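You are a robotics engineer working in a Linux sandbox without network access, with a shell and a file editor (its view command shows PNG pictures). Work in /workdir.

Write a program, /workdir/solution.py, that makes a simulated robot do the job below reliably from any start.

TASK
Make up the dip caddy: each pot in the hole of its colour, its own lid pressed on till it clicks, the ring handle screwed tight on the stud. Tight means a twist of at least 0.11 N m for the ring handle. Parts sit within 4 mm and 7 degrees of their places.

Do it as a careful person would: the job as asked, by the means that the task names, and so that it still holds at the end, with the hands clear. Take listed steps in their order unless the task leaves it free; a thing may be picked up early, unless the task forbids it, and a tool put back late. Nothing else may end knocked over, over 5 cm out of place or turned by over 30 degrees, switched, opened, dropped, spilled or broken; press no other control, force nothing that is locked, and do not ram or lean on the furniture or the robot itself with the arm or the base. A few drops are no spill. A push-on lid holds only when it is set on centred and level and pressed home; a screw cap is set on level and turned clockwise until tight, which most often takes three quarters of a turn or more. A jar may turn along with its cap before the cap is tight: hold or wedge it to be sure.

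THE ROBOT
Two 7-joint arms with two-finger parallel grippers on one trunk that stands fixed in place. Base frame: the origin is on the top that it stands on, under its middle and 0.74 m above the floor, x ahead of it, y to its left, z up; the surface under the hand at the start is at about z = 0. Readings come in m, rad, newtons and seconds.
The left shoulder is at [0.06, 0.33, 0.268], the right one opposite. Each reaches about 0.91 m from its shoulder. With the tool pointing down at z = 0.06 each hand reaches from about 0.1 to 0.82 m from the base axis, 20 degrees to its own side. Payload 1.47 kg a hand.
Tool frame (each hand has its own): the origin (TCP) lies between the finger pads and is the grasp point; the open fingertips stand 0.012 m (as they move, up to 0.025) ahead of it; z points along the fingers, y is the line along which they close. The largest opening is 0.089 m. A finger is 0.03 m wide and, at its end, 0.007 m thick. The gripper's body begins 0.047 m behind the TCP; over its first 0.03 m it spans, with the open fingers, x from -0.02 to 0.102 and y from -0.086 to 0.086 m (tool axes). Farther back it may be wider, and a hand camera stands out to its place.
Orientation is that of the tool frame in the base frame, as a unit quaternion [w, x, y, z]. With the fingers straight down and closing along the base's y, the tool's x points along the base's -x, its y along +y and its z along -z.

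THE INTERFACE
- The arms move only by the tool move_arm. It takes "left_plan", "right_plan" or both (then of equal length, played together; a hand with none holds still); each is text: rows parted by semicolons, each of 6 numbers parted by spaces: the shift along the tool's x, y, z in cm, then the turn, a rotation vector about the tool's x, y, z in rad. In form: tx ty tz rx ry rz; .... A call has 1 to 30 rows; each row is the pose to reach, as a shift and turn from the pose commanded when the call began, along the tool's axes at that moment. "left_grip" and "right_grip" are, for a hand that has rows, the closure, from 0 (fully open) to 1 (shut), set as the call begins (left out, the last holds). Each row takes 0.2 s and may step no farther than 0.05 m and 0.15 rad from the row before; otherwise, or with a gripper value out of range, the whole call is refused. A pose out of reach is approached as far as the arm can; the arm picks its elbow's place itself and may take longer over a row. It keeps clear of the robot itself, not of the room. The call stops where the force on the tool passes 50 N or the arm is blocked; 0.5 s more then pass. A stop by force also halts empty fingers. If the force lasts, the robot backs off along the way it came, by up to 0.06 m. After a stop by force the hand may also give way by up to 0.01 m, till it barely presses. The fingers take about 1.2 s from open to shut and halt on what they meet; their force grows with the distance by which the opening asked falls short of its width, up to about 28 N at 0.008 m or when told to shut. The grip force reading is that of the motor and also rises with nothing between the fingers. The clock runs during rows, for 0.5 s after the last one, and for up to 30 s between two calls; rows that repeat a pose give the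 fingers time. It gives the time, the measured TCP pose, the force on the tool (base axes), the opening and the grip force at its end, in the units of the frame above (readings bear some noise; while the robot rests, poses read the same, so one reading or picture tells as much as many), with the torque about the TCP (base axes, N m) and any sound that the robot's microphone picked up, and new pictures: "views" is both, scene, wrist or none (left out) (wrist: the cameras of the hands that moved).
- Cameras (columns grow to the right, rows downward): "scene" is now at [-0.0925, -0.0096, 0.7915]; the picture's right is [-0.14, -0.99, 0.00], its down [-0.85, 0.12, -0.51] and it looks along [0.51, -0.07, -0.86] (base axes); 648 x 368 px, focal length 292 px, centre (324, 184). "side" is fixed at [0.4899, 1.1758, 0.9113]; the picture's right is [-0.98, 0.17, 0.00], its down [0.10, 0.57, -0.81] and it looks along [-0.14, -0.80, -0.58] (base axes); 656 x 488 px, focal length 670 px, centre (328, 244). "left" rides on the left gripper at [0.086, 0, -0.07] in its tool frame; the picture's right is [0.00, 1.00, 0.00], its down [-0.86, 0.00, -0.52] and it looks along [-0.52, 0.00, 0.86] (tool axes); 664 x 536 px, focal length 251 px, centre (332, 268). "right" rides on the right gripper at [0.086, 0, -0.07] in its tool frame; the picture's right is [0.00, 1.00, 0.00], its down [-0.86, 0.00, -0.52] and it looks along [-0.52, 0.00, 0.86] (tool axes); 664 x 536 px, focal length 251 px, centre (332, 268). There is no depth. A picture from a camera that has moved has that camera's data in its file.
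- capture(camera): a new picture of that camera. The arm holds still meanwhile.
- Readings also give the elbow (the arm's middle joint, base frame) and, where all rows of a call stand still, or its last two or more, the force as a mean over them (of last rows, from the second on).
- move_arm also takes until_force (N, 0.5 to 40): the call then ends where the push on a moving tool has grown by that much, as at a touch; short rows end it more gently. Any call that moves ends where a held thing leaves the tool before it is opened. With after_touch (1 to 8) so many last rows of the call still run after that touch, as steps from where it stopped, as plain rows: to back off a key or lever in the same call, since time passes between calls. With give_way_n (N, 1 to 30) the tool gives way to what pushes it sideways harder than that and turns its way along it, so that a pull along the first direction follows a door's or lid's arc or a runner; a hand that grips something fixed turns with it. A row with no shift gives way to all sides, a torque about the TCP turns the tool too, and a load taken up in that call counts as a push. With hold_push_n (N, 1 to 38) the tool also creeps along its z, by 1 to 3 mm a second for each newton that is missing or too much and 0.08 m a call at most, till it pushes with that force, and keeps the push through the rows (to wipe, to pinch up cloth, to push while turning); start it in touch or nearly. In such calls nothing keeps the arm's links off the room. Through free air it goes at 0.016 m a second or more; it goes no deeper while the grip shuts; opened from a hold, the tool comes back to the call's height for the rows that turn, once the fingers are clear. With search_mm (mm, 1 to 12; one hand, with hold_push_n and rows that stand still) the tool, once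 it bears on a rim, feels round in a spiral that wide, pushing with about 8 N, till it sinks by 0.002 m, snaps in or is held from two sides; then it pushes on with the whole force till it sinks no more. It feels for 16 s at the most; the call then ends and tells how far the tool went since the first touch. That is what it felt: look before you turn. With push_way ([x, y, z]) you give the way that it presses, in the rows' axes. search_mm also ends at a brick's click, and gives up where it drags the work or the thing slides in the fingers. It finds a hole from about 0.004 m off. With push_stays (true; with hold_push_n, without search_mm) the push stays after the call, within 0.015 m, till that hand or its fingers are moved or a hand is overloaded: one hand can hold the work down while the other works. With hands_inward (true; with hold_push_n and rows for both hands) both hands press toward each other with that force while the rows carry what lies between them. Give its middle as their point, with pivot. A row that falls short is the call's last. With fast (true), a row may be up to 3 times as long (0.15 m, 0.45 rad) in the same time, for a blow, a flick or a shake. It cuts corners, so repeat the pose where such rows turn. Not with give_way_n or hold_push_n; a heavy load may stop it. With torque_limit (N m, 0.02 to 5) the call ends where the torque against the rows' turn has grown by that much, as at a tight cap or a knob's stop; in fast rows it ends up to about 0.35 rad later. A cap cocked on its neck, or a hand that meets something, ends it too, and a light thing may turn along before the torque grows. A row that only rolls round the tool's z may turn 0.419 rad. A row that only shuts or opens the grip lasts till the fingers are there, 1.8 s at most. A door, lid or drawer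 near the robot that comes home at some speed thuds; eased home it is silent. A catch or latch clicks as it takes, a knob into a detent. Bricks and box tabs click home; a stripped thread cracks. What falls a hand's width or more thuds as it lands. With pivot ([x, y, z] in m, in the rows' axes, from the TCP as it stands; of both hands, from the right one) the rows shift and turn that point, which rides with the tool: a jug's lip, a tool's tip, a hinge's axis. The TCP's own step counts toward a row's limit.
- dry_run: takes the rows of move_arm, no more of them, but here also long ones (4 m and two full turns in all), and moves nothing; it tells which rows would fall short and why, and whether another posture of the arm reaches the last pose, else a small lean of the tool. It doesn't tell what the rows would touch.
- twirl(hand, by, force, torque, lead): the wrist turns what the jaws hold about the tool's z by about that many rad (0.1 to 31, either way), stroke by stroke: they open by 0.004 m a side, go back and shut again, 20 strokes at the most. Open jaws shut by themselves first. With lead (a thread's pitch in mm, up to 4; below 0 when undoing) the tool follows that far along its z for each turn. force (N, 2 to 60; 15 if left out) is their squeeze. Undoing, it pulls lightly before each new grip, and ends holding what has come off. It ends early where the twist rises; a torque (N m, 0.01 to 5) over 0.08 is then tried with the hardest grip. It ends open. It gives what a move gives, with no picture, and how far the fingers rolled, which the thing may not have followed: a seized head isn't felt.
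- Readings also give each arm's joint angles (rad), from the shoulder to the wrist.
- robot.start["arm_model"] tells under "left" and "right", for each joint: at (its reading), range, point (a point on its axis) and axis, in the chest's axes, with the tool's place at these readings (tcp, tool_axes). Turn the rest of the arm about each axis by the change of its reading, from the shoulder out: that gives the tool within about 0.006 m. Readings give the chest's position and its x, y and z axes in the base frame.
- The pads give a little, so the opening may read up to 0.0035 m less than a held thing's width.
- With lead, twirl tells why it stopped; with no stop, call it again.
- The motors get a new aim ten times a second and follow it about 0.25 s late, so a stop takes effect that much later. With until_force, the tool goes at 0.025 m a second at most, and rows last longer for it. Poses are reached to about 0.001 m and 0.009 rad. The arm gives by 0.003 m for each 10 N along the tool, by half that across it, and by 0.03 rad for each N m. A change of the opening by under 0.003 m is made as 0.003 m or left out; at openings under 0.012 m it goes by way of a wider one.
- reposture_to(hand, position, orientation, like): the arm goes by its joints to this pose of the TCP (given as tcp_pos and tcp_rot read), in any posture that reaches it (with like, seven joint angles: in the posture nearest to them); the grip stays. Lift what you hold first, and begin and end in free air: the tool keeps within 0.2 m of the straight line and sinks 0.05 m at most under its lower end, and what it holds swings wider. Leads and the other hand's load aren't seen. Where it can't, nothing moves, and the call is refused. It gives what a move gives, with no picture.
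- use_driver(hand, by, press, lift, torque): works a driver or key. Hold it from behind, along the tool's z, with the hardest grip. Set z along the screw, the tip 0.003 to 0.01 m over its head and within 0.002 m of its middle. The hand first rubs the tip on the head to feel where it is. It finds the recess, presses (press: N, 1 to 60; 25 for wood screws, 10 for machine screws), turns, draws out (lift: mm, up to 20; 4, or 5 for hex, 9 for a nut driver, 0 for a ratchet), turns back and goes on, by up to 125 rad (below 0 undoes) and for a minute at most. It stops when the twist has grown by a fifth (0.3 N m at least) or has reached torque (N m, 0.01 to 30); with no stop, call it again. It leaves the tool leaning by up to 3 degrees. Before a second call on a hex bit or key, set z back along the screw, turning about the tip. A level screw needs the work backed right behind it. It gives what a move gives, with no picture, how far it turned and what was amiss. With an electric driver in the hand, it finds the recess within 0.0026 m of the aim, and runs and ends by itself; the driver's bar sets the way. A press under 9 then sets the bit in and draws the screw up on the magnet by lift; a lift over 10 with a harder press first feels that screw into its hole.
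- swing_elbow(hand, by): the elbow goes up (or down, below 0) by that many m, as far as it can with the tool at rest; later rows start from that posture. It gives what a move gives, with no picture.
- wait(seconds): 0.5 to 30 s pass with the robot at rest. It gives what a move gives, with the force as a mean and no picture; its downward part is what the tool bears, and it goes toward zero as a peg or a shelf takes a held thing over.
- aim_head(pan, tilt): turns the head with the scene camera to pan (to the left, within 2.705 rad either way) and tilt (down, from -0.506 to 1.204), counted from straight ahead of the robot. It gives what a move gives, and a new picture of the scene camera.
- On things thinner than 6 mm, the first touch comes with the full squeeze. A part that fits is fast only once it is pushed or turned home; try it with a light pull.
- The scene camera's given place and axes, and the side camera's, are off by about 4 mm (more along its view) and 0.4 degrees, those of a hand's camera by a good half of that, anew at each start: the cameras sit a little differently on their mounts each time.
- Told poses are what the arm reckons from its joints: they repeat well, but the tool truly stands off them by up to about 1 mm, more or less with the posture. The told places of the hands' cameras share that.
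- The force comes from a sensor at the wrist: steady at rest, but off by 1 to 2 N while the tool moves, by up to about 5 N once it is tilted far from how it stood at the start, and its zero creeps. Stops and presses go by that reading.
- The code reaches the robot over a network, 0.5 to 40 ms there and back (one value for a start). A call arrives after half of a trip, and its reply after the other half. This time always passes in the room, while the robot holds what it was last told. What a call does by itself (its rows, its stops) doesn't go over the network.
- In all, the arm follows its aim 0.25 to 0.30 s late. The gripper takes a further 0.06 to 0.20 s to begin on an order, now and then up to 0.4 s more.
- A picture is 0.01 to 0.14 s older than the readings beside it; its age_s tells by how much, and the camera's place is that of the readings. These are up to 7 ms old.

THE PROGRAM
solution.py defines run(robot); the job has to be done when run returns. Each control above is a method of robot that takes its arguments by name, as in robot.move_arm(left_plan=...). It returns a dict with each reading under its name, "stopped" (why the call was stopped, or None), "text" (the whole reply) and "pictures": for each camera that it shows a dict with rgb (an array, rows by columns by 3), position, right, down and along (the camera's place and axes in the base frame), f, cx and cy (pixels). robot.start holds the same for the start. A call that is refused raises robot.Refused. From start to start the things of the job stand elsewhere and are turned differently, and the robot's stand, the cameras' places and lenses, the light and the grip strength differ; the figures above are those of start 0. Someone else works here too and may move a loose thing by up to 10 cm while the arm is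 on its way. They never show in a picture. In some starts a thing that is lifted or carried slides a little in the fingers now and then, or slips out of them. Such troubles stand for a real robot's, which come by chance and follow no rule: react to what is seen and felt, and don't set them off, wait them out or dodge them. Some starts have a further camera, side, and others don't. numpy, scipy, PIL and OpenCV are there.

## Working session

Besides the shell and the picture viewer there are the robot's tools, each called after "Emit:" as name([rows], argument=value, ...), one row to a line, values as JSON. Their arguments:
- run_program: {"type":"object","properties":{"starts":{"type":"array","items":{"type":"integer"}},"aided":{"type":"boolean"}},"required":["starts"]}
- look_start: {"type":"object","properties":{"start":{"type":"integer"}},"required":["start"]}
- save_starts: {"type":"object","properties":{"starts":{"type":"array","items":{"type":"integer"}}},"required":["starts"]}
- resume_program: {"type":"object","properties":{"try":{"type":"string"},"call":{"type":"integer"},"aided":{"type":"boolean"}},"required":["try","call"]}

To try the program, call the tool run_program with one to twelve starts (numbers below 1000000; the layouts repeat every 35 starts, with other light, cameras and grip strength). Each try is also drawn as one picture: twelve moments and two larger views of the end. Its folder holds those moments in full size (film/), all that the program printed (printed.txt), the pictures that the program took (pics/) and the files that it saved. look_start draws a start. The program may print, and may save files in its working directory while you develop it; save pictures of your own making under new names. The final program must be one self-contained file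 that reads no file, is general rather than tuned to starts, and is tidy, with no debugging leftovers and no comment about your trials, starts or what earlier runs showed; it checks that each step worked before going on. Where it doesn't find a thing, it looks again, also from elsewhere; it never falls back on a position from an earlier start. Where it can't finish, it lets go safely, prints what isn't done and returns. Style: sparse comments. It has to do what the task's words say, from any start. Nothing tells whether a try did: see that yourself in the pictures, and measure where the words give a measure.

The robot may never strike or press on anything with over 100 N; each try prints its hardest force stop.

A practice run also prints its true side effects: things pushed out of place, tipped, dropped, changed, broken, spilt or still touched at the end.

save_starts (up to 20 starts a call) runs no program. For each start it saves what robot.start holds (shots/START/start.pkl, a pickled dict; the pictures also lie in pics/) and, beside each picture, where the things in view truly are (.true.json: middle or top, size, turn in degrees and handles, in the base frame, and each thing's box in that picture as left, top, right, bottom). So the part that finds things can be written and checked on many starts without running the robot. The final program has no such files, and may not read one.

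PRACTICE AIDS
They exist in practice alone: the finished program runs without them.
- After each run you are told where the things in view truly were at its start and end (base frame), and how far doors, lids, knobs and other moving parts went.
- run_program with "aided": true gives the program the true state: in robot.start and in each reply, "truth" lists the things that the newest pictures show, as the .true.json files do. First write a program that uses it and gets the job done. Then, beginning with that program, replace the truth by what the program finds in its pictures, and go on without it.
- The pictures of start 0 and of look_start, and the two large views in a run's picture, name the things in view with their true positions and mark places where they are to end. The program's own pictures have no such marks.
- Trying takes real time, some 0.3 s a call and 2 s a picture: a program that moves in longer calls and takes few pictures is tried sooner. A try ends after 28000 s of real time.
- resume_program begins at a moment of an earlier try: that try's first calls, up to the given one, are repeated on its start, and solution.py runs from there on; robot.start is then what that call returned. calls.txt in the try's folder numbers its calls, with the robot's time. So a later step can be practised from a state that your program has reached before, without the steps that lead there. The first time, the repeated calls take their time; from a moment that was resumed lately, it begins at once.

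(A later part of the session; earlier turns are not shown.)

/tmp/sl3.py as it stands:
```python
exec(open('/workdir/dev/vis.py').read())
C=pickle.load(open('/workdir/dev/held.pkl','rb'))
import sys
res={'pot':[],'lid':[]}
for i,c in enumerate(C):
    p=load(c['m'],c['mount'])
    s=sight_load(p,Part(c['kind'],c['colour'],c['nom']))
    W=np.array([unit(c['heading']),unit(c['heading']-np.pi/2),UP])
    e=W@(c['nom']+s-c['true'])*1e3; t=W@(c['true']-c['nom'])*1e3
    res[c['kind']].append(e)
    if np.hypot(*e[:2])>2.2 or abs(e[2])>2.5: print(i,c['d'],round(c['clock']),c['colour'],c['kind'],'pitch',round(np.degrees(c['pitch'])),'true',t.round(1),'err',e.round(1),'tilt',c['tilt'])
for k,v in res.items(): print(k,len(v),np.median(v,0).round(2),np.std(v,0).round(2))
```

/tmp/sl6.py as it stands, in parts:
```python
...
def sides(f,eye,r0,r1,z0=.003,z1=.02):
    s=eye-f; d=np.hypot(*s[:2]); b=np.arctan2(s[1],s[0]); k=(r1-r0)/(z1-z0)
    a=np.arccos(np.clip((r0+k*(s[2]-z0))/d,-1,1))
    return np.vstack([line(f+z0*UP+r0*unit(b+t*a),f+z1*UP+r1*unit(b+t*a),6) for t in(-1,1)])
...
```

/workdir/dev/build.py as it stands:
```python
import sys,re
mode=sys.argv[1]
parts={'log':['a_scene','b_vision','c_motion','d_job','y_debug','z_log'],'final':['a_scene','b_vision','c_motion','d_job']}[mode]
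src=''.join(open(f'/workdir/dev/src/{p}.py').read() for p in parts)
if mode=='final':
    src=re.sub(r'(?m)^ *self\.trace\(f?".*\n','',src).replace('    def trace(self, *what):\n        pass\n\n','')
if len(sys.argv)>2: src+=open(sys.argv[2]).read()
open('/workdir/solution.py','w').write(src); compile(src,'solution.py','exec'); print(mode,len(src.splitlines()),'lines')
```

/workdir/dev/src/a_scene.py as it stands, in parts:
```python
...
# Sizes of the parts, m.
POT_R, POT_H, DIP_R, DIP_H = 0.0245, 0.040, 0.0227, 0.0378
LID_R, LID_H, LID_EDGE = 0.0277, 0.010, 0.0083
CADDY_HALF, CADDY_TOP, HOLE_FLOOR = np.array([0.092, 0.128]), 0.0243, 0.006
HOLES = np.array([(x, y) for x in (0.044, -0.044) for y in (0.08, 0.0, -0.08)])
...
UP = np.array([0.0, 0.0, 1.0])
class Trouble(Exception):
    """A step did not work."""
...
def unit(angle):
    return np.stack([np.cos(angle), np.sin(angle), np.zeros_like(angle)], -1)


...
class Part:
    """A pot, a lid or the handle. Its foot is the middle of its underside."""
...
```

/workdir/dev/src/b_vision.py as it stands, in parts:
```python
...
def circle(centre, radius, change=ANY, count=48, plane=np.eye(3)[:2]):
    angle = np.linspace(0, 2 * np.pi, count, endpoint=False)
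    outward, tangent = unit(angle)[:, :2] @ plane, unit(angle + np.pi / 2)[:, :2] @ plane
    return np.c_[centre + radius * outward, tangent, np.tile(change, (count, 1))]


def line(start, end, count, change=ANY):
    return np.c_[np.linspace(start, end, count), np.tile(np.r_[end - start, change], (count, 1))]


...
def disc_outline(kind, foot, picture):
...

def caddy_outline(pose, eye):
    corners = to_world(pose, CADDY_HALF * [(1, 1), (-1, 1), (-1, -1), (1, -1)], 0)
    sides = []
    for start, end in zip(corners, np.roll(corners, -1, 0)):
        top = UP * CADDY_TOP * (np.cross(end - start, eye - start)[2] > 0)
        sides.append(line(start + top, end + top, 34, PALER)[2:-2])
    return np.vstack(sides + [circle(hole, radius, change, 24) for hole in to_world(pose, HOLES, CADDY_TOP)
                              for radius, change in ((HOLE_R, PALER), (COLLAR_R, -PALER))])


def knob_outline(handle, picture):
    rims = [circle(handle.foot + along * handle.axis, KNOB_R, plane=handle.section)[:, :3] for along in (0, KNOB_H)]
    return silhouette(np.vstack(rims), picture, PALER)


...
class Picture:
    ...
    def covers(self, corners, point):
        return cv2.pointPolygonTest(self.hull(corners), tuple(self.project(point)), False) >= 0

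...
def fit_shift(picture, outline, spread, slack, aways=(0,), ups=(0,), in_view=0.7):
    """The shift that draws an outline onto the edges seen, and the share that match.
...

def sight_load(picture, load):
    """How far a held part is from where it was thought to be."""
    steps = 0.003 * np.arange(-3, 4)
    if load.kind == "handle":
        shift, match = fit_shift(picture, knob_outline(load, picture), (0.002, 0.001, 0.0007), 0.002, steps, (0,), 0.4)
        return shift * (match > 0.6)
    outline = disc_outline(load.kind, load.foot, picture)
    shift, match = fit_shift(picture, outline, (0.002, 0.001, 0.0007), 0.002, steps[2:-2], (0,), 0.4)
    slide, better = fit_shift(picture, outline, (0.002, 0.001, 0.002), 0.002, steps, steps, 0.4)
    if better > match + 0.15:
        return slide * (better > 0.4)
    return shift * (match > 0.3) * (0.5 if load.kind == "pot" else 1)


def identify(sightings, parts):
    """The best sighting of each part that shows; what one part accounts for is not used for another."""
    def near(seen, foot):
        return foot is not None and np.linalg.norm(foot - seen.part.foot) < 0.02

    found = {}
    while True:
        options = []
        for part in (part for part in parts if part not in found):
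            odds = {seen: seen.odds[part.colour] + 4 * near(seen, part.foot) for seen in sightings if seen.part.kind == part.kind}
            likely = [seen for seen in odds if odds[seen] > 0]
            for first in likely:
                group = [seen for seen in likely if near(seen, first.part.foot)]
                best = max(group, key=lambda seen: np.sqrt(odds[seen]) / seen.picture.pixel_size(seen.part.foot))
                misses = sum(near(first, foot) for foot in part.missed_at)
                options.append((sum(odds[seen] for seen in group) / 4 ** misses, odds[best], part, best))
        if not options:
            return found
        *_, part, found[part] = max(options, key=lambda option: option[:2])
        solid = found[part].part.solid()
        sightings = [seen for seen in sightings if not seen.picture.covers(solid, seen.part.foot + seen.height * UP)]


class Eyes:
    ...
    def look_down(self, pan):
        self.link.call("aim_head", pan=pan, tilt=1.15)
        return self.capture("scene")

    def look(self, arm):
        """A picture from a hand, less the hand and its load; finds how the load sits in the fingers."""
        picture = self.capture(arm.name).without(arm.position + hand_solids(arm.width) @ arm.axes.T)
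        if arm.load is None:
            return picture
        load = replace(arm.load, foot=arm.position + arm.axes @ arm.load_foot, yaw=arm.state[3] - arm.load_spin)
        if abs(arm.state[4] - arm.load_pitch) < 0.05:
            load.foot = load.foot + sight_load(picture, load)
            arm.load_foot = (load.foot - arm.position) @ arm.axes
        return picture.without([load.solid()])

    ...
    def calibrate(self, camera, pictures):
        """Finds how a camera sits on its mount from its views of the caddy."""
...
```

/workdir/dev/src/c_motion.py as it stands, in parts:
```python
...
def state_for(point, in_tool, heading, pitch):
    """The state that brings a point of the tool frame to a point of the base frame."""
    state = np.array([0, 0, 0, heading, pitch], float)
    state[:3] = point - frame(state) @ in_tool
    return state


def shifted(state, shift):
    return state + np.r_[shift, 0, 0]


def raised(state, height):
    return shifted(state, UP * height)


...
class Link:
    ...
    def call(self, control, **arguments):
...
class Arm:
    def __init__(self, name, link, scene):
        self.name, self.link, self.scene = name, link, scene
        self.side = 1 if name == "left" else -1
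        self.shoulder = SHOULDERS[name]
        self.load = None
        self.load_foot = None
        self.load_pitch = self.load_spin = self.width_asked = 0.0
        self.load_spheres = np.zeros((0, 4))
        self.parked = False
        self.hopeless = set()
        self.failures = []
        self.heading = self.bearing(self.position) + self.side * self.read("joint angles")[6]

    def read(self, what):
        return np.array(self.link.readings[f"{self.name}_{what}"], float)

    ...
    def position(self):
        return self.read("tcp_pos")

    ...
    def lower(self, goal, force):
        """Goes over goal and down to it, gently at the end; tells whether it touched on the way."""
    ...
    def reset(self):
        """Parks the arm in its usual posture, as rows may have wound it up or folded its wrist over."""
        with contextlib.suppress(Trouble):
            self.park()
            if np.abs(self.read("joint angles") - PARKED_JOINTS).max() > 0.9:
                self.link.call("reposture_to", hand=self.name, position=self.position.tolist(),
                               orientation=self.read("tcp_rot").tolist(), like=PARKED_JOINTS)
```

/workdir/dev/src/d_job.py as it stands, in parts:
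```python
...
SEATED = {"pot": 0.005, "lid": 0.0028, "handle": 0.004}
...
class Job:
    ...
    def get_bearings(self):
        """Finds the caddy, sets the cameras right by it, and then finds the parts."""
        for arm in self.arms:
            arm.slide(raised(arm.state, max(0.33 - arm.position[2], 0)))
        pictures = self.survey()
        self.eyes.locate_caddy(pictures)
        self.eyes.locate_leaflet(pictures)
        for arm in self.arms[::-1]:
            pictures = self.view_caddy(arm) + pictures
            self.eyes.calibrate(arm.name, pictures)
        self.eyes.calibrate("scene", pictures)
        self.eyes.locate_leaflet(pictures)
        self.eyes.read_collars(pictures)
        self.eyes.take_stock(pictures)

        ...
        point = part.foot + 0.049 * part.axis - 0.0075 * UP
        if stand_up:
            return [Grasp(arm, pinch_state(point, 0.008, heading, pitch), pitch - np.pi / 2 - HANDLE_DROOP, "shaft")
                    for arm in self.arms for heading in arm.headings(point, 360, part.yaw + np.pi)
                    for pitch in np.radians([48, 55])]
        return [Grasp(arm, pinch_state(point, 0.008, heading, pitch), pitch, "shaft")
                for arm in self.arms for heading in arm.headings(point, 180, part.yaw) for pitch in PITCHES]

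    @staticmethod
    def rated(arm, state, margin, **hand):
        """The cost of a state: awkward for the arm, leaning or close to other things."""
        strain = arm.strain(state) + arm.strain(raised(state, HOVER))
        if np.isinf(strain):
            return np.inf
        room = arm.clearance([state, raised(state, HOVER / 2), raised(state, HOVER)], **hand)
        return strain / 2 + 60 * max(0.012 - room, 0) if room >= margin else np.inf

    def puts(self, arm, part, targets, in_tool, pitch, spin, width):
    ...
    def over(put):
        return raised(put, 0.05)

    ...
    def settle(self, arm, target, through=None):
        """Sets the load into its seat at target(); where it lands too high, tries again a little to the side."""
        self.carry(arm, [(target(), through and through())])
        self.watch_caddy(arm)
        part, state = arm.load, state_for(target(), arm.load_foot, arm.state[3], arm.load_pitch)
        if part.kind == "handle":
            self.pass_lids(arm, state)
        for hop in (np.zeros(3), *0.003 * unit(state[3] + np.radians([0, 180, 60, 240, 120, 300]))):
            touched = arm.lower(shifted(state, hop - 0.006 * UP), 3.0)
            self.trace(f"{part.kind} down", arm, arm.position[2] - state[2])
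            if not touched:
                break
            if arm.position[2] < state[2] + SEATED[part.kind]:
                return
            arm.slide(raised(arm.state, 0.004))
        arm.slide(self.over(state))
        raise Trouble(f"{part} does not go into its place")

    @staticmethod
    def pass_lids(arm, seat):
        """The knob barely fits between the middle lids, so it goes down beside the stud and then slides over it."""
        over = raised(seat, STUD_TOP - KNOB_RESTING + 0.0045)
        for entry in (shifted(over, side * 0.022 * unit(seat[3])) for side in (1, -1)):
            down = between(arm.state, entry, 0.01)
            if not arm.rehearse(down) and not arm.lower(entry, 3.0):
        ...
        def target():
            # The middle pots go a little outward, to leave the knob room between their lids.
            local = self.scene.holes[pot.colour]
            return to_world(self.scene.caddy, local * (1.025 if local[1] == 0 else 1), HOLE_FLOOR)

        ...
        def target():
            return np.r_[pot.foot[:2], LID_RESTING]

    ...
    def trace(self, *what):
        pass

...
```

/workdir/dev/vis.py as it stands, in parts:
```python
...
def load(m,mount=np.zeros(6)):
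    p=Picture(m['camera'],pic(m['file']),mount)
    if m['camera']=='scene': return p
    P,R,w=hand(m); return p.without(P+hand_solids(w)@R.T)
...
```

```bash
cd /workdir && cat > /tmp/new_sl.py <<'E'
POT_WALL = np.array([(0.0195, -0.0005), (0.0219, 0.0205), (0.0231, 0.0311)])
def cup_outline(foot, picture):
    """A pot from close by: its dip, the edges of its base and its label, and its sides."""
    sight = picture.eye - foot
    bearing = np.arctan2(sight[1], sight[0])
    plane = np.array([unit(bearing), unit(bearing + np.pi / 2)])
    (base, low), (waist, high) = POT_WALL[:2]
    facing = np.arccos(np.clip((base + (waist - base) * (sight[2] - low) / (high - low)) / np.hypot(*sight[:2]), -1, 1))
    shown = circle(0, 1)[:, 0] > np.cos(facing)
    wall = [circle(foot + z * UP, radius, plane=plane)[shown] for radius, z in POT_WALL]
    wall += [line(foot + base * way, foot + waist * way + high * UP, 7)[1:] for way in unit(bearing + np.array([facing, -facing]))]
    wall = np.vstack(wall)
    rim = np.vstack([circle(foot + z * UP, POT_R)[:, :3] for z in (POT_H - 0.003, POT_H)])
    return np.vstack([disc_outline("pot", foot, picture), wall[[not picture.covers(rim, point) for point in wall[:, :3]]]])
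def sight_pot(picture, load, verbose=False):
    steps = 0.003 * np.arange(-3, 4)
    outline = cup_outline(load.foot, picture)
    shift, match = fit_shift(picture, outline, (0.002, 0.001, 0.001), 0.002, steps[2:-2], (0,), 0.4)
    slide, better = fit_shift(picture, outline, (0.002, 0.001, 0.002), 0.002, steps[1:-1], 0.003*np.arange(-4,4), 0.4)
    return shift, match, slide, better
E
cat > /tmp/sl7.py <<'E'
exec(open('/workdir/dev/vis.py').read()); exec(open('/tmp/new_sl.py').read())
C=pickle.load(open('/workdir/dev/held.pkl','rb'))
R=[]
t0=time.time()
for i,c in enumerate(C):
    if c['kind']!='pot': continue
    p=load(c['m'],c['mount'])
    s,m,s2,m2=sight_pot(p,Part(c['kind'],c['colour'],c['nom']))
    W=np.array([unit(c['heading']),unit(c['heading']-np.pi/2),UP])
    e=W@(c['nom']+s-c['true'])*1e3; e2=W@(c['nom']+s2-c['true'])*1e3; t=W@(c['true']-c['nom'])*1e3
    R.append(np.r_[round(np.degrees(c['pitch'])/12)*12,e,e2,m,m2,t])
    if max(np.hypot(*e[:2]),np.hypot(*e2[:2]))>2 or max(abs(e[2]),abs(e2[2]))>2.5 or m<.4: print(i,c['colour'],'pitch',round(np.degrees(c['pitch'])),'true',t.round(1),'err',e.round(1),round(m,2),e2.round(1),round(m2,2),'tilt',c['tilt'])
R=np.array(R); print(time.time()-t0)
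for pt in np.unique(R[:,0]):
    r=R[R[:,0]==pt]; print(pt,len(r),np.median(r[:,1:],0).round(2),'\n     ',(1.48*np.median(abs(r[:,1:]-np.median(r[:,1:],0)),0)).round(2))
E
python3 /tmp/sl7.py
```

```text
28 brown pitch 0 true [0.2 0.4 0.2] err [-0.5 -0.7 -0.1] 0.45 [ 2.1 -0.5  4.4] 0.55 tilt 1
220 yellow pitch 0 true [ 1.4  1.6 -1.2] err [ 0.5 -2.3  0.8] 0.66 [ 0.5 -2.3  0.7] 0.66 tilt 0
252 red pitch 0 true [ 2.  -0.2 -2.9] err [0.7 0.2 1.8] 0.39 [-0.  -0.1  0.5] 0.4 tilt 4
400 green pitch 0 true [ 0.5 -0.5 -9. ] err [0.3 0.7 8.7] 0.25 [ 0.4 -0.  -0.1] 0.62 tilt 1
401 green pitch 0 true [ 0.3 -0.1 -7.9] err [-0.  -0.3  8.2] 0.3 [-0.2 -0.3 -0.6] 0.69 tilt 0
402 green pitch 0 true [ 0.9 -0.9 -7.9] err [2.1 0.8 6.1] 0.34 [-2.5  0.7 -1.2] 0.6 tilt 1
437 white pitch -24 true [ 1.4 -0.2 -0.3] err [0.  0.7 0.2] 0.39 [-0.1  0.7  0.2] 0.39 tilt 0
463 green pitch 0 true [  0.2   0.4 -13.6] err [ 3.6 -0.1 13.6] 0.28 [-0.   0.4 -0.4] 0.65 tilt 1
586 white pitch 0 true [-1.3  3.   5.2] err [ 2.  -2.7 -5.2] 0.22 [ 2.1 -2.7 -5. ] 0.22 tilt 26
649 red pitch -12 true [-3.9  1.1  3.3] err [ 1.3 -1.1 -3.3] 0.18 [ 3.8 -1.3 -0.8] 0.22 tilt 15
60.34701323509216
-24.0 15 [-0.06 -0.13 -0.03 -0.21 -0.13 -0.04  0.59  0.59  0.26  0.16 -0.34] 
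      [0.85 0.85 0.53 0.59 0.85 0.33 0.07 0.07 0.63 0.49 0.56]
-12.0 33 [-0.18  0.17 -0.15 -0.18  0.16 -0.28  0.64  0.64 -0.22 -0.06 -0.38] 
      [0.49 0.62 0.29 0.54 0.62 0.37 0.08 0.09 0.64 0.37 0.4 ]
0.0 275 [ 0.09 -0.08 -0.2  -0.01 -0.08 -0.37  0.67  0.68 -0.2   0.06 -0.29] 
      [0.6  0.48 0.42 0.59 0.48 0.49 0.06 0.06 0.68 0.48 0.57]
12.0 3 [ 0.51  0.4   0.06  0.48  0.4  -0.01  0.72  0.71  0.34 -0.32 -0.34] 
      [0.32 0.11 0.74 0.42 0.12 0.79 0.03 0.03 0.5  0.   0.02]
24.0 4 [ 0.7  -0.01  0.    0.65 -0.01  0.1   0.78  0.78  0.39 -0.22  0.03] 
      [0.47 0.59 0.31 0.42 0.57 0.49 0.   0.01 0.69 0.21 0.64]
36.0 2 [ 1.05  0.27  0.29  1.08  0.29  0.58  0.92  0.93 -0.69 -0.27  0.08] 
      [0.27 0.58 0.19 0.23 0.56 0.53 0.01 0.   0.58 0.63 0.  ]
48.0 3 [ 0.28  0.77  1.37  0.29  0.7   1.73  0.89  0.91 -0.38 -0.1  -0.85] 
      [0.18 0.08 0.03 0.16 0.17 0.01 0.01 0.   0.33 0.14 0.03]
```

```bash
cd /workdir && cat > /tmp/sl8.py <<'E'
exec(open('/workdir/dev/vis.py').read()); exec(open('/tmp/new_sl.py').read())
C=pickle.load(open('/workdir/dev/held.pkl','rb'))
rng=np.random.default_rng(0)
R=[]
for i,c in enumerate(C):
    if c['kind']!='pot' or c['tilt']>5 or (abs(c['pitch'])<.1 and i%3): continue
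    p=load(c['m'],c['mount'])
    W=np.array([unit(c['heading']),unit(c['heading']-np.pi/2),UP])
    t=np.array([rng.uniform(-6,6),rng.normal(0,.6),rng.uniform(-14,6)])*1e-3
    nom=c['true']-t@W
    s,m,s2,m2=sight_pot(p,Part(c['kind'],c['colour'],nom))
    got=s2*(m2>.45) if m2>m+.15 else s*(m>.35)
    e=W@(nom+got-c['true'])*1e3; e2=W@(nom+s2-c['true'])*1e3
    R.append(np.r_[e,e2])
    if np.hypot(*e[:2])>2 or abs(e[2])>2.5: print(i,c['colour'],'pitch',round(np.degrees(c['pitch'])),'true',(t*1e3).round(1),'err',e.round(1),round(m,2),e2.round(1),round(m2,2),'tilt',c['tilt'])
print(len(R))
E
python3 /tmp/sl8.py
```

```text
40 brown pitch -12 true [ 5.8 -0.3 -1. ] err [-5.8  0.3  1. ] 0.34 [-0.4  0.9 -0.3] 0.49 tilt 0
87 brown pitch 12 true [  3.6  -0.7 -13. ] err [0.7 0.6 3.8] 0.22 [0.7 0.6 3.8] 0.51 tilt 0
99 yellow pitch 0 true [-3.6  0.8 -6.7] err [ 4.3 -0.8  5.3] 0.49 [ 0.6 -0.4 -0.5] 0.61 tilt 1
145 orange pitch -24 true [ 4.4 -0.3  5.1] err [-4.7 -0.1 -2. ] 0.46 [-1.7 -0.4 -0.5] 0.56 tilt 1
166 white pitch -12 true [0.5 0.5 4.6] err [-2.3  0.2 -1.9] 0.47 [-0.8  0.1 -0.7] 0.56 tilt 0
177 green pitch 0 true [3.1 0.1 4.6] err [-2.  -0.3 -2.7] 0.46 [-0.8 -0.1 -1.3] 0.55 tilt 1
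228 red pitch -24 true [ 3.9 -0.2  2.6] err [-3.6 -0.3 -1.9] 0.5 [-0.7 -0.2 -0.6] 0.54 tilt 0
243 brown pitch 0 true [-5.3 -0.1 -5.4] err [3.3 0.2 4.4] 0.4 [ 1.8 -0.2  2.2] 0.51 tilt 0
363 red pitch 0 true [-3.6  0.7 -4.2] err [ 2.1 -0.4  2.2] 0.49 [ 0.9 -0.3  0.4] 0.59 tilt 0
437 white pitch -24 true [ 3.  -0.4 -4.5] err [-3.   0.4  4.5] 0.24 [0.3 0.8 0.5] 0.41 tilt 0
639 brown pitch 0 true [-4.  -0.3 -3.3] err [ 1.8 -0.4  2.7] 0.51 [ 0.3 -0.4  0. ] 0.53 tilt 1
145
```

```bash
cd /workdir && grep -h "LOST" runs/0[12]*/log.txt runs/0[12]*/printed.txt | wc -l; grep "LOST\|slipped" runs/0[12]*/log.txt runs/0[12]*/printed.txt | cut -c1-150; ls -d runs/0[12]*_start* | wc -l; grep -h "pot down\|lid down\|handle down" runs/02[68]*/log.txt | awk '{k=$2; v=$4*1000; n[k]++; if ((k=="pot"&&v>5)||(k=="lid"&&v>2.8)||(k=="handle"&&v>4)) b[k]++} END {for (k in n) print k, n[k], b[k]}'
```

```text
6
runs/014_start30/log.txt:   LOST the yellow lid [ 0.275 -0.4    0.086] 0.0481
runs/014_start30/log.txt:TROUBLE 450 s: the yellow lid slipped out of the fingers
runs/015_start7/log.txt:   LOST the white lid [ 0.352 -0.178  0.083] 0.048
runs/015_start7/log.txt:TROUBLE 245 s: the white lid slipped out of the fingers
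runs/026_start25/log.txt:   LOST the white pot [0.371 0.194 0.105] 0.0431
runs/026_start25/log.txt:TROUBLE 111 s: the white pot slipped out of the fingers
runs/028_start109/log.txt:   LOST the orange pot [0.375 0.112 0.102] 0.0443
runs/028_start109/log.txt:TROUBLE 185 s: the orange pot slipped out of the fingers
runs/012_start3/printed.txt:   LOST the green pot [0.363 0.194 0.105] 0.0444
runs/012_start3/printed.txt:139 s: the green pot slipped out of the fingers
runs/013_start12/printed.txt:   LOST the green lid [ 0.302 -0.273  0.105] 0.048
runs/013_start12/printed.txt:291 s: the green lid slipped out of the fingers
66
lid 121 6
pot 131 16
handle 22 3
```

```bash
cd /workdir && grep -A1 -B3 "lid down" runs/02[68]*/log.txt | grep "lid down\|load" | awk '{ if ($0 ~ /lid down/) { v=$5*1000; if (v>2.8 || v<-3) {print prev; print $0} } prev=$0 }' | cut -c1-150; grep -h "pot down" runs/02[68]*/log.txt | awk '{printf "%.1f ", $4*1000}'
```

```text
runs/026_start29/log.txt-   load the green lid moved [ 2.5  0.8 -0.7] err [0.9 1.1 2.6] tilt 3
runs/026_start29/log.txt:   336 lid down 0.0036 F [0.1 0.7 0.8] M [-0.08  0.05  0.01]
runs/026_start29/log.txt:   336 lid down 0.0036 F [0.1 0.7 0.8] M [-0.08  0.05  0.01]
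runs/026_start29/log.txt:   338 lid down 0.0033 F [0.1 0.5 1. ] M [-0.06  0.04  0.  ]
runs/026_start29/log.txt:   338 lid down 0.0033 F [0.1 0.5 1. ] M [-0.06  0.04  0.  ]
runs/026_start29/log.txt:   340 lid down 0.0064 F [0.1 0.8 0.1] M [-0.09  0.04  0.01]
runs/026_start29/log.txt:   340 lid down 0.0064 F [0.1 0.8 0.1] M [-0.09  0.04  0.01]
runs/026_start29/log.txt:   342 lid down 0.0088 F [ 0.4  0.6 -0.4] M [-0.1   0.05 -0.01]
runs/026_start29/log.txt:   342 lid down 0.0088 F [ 0.4  0.6 -0.4] M [-0.1   0.05 -0.01]
runs/026_start29/log.txt:   345 lid down 0.0085 F [0.5 0.7 0.2] M [-0.09  0.08 -0.01]
runs/026_start29/log.txt:   345 lid down 0.0085 F [0.5 0.7 0.2] M [-0.09  0.08 -0.01]
runs/026_start29/log.txt:   347 lid down 0.0073 F [0.1 0.6 0.2] M [-0.06  0.01  0.01]
-0.2 -0.2 -0.3 -0.3 -0.1 0.4 -0.1 -0.4 -0.6 -0.6 -2.2 -0.5 -0.7 -0.2 -0.5 -0.9 -0.5 -0.8 -0.2 -0.7 -0.1 -0.7 -0.2 -0.6 -0.0 0.1 0.7 -0.2 -0.4 -0.1 0.1 -0.8 -0.5 -2.1 -0.3 -0.5 -0.5 -2.0 -0.6 -0.5 -0.1 -0.6 -0.2 -0.6 -0.5 -0.5 -0.5 -0.6 -0.2 0.2 -0.1 -0.7 -0.0 -0.3 -0.3 -3.0 -2.7 15.7 15.7 -3.2 -0.5 -0.4 -0.4 -0.8 0.0 -0.3 0.2 -0.3 0.1 -0.1 -0.3 -0.3 -0.3 -0.2 0.0 -0.2 -0.3 -0.7 -0.3 -0.5 16.0 12.6 9.0 12.3 6.6 4.9 0.1 -0.2 2.6 -0.2 -2.6 -0.8 0.1 -0.3 -0.3 -0.9 -0.6 -0.5 -0.6 16.5 14.4 -5.0 -0.4 -0.6 -0.0 -0.6 -0.1 -0.6 -0.3 -2.7 -0.1 -0.6 -0.1 -0.2 -0.3 -2.2 -0.8 -0.6 -0.6 25.0 23.6 24.2 24.0 22.9 23.2 19.4 -0.2 2.1 -0.7 -2.5 -0.3 
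```

```bash
cd /workdir && cp -r dev/src dev/src_bak3 && python3 - <<'E'
import re
p='dev/src/a_scene.py'; s=open(p).read()
s=s.replace('''POT_R, POT_H, DIP_R, DIP_H = 0.0245, 0.040, 0.0227, 0.0378
''','''POT_R, POT_H, DIP_R, DIP_H = 0.0245, 0.040, 0.0227, 0.0378
POT_EDGES = [(0.0195, -0.0005), (0.0219, 0.0205), (0.0231, 0.0311)]  # radius and height of the base and the label's edges
''')
open(p,'w').write(s)
p='dev/src/b_vision.py'; s=open(p).read()
s=s.replace('''def caddy_outline(pose, eye):''','''def pot_outline(foot, picture):
    """A pot from close by: its dip, and what the rim leaves in view of its base, its label and its sides."""
    sight = picture.eye - foot
    bearing = np.arctan2(sight[1], sight[0])
    plane = np.array([unit(bearing), unit(bearing + np.pi / 2)])
    (base, low), (waist, high) = POT_EDGES[:2]
    facing = np.clip((base + (waist - base) * (sight[2] - low) / (high - low)) / np.hypot(*sight[:2]), -1, 1)
    edges = [circle(foot + z * UP, radius, plane=plane)[circle(0, 1)[:, 0] > facing] for radius, z in POT_EDGES]
    sides = [line(foot + base * way, foot + waist * way + high * UP, 7)[1:]
             for way in unit(bearing + np.arccos(facing) * np.array([1, -1]))]
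    rim = np.vstack([circle(foot + z * UP, POT_R)[:, :3] for z in (POT_H - 0.003, POT_H)])
    wall = [row for row in np.vstack(edges + sides) if not picture.covers(rim, row[:3])]
    return np.vstack([disc_outline("pot", foot, picture), *wall])


def caddy_outline(pose, eye):''')
old=s[s.index('def sight_load('):s.index('def identify(')]
new='''def sight_load(picture, load):
    """How far a held part is from where it was thought to be; None where it does not show upright."""
    steps = 0.003 * np.arange(-3, 4)
    if load.kind == "handle":
        shift, match = fit_shift(picture, knob_outline(load, picture), (0.002, 0.001, 0.0007), 0.002, steps, (0,), 0.4)
        return shift if match > 0.6 else None
    if load.kind == "pot":
        outline, aways, ups, lead = pot_outline(load.foot, picture), steps[1:-1], np.r_[-0.012, steps], 0.11
    else:
        outline, aways, ups, lead = disc_outline("lid", load.foot, picture), steps, steps, 0.15
    shift, match = fit_shift(picture, outline, (0.002, 0.001, 0.0008), 0.002, steps[2:-2], (0,), 0.4)
    slide, better = fit_shift(picture, outline, (0.002, 0.001, 0.002), 0.002, aways, ups, 0.4)
    if better > match + lead:
        return slide if better > 0.4 else None
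    return shift if match > 0.3 else None


'''
s=s.replace(old,new)
s=s.replace('''        self.link.call("aim_head", pan=pan, tilt=1.15)
        return''','''        """A picture from the scene camera, turned to the table if it rides on the head."""
        with contextlib.suppress(Trouble):
            self.link.call("aim_head", pan=pan, tilt=1.15)
        return''')
s=s.replace('''            load.foot = load.foot + sight_load(picture, load)
            arm.load_foot = (load.foot - arm.position) @ arm.axes
''','''            shift = sight_load(picture, load)
            arm.load_seen = shift is not None
            if arm.load_seen:
                load.foot = load.foot + shift
                arm.load_foot = (load.foot - arm.position) @ arm.axes
''')
open(p,'w').write(s)
p='dev/src/c_motion.py'; s=open(p).read()
s=s.replace('''        self.load = None
        self.load_foot = None
''','''        self.load = self.load_foot = None
        self.load_seen = False
''')
open(p,'w').write(s)
p='dev/src/d_job.py'; s=open(p).read()
s=s.replace('''        self.eyes.calibrate("scene", pictures)
''','''        with contextlib.suppress(Trouble):
            self.eyes.calibrate("scene", pictures)
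''')
old=s[s.index('        for hop in (np.zeros(3)'):s.index('    @staticmethod\n    def pass_lids')]
new='''        for hop in (np.zeros(3), *0.003 * unit(state[3] + np.radians([0, 180, 60, 240, 120, 300]))):
            touched = arm.lower(shifted(state, hop - 0.006 * UP), 3.0)
            self.trace(f"{part.kind} down", arm, arm.position[2] - state[2])
            if not touched:
                break
            if arm.position[2] < state[2] + SEATED[part.kind]:
                return
            arm.slide(raised(arm.state, 0.004))
            if part.kind == "pot":
                self.eyes.look(arm)
                if not arm.load_seen:
                    break
                state = state_for(target(), arm.load_foot, *state[3:])
        arm.slide(self.over(state))
        raise Trouble(f"{part} does not go into its place")

'''
s=s.replace(old,new)
open(p,'w').write(s)
E
python3 dev/build.py log; sed -i 's/s=sight_load(p,Part(c\[.kind.\],c\[.colour.\],c\[.nom.\]))/s=sight_load(p,Part(c["kind"],c["colour"],c["nom"])); none=s is None; s=np.zeros(3) if none else s/; s/if np.hypot(\*e\[:2\])>2.2 or/if none or np.hypot(*e[:2])>2.2 or/; s/,.tilt.,c\[.tilt.\])$/,"tilt",c["tilt"],none)/' /tmp/sl3.py; python3 /tmp/sl3.py
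```

```text
log 1762 lines
34 012_start3 461 brown lid pitch -24 true [ 0.2 -0.1 -3.3] err [2.3 0.1 3.7] tilt 5 False
200 014_start30 391 orange lid pitch -24 true [0.  0.4 0.3] err [-2.9 -0.5 -1. ] tilt 3 False
220 014_start34 203 yellow pot pitch 0 true [ 1.4  1.6 -1.2] err [ 0.5 -2.3  0.8] tilt 0 False
233 014_start48 226 white lid pitch 0 true [ 0.2 -0.6 -0.2] err [1.9 1.2 0.4] tilt 1 False
369 020_start15 273 white lid pitch 0 true [ 0.8 -0.3  2.1] err [-0.8  0.3 -2.1] tilt 8 True
375 020_start15 487 white lid pitch 0 true [ 1.  -0.4  1.5] err [-1.   0.4 -1.5] tilt 6 True
402 020_start21 206 green pot pitch 0 true [ 0.9 -0.9 -7.9] err [-2.5  0.7 -1.2] tilt 1 False
507 026_start29 332 green lid pitch -12 true [ 1.5 -0.3 -3. ] err [1.7 0.7 3. ] tilt 3 False
508 026_start29 359 green lid pitch -12 true [ 1.9  0.2 -5.6] err [-2.7  0.2 -1.8] tilt 3 False
567 028_start108 253 white lid pitch 24 true [-0.2  1.9 -0.2] err [ 1.5 -1.9  1.1] tilt 0 False
586 028_start110 417 white pot pitch 0 true [-1.3  3.   5.2] err [ 1.3 -3.  -5.2] tilt 26 True
649 028_start116 156 red pot pitch -12 true [-3.9  1.1  3.3] err [ 3.9 -1.1 -3.3] tilt 15 True
pot 335 [ 0.08 -0.04 -0.13] [0.62 0.56 0.55]
lid 326 [0.23 0.04 0.31] [0.62 0.51 0.57]
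```

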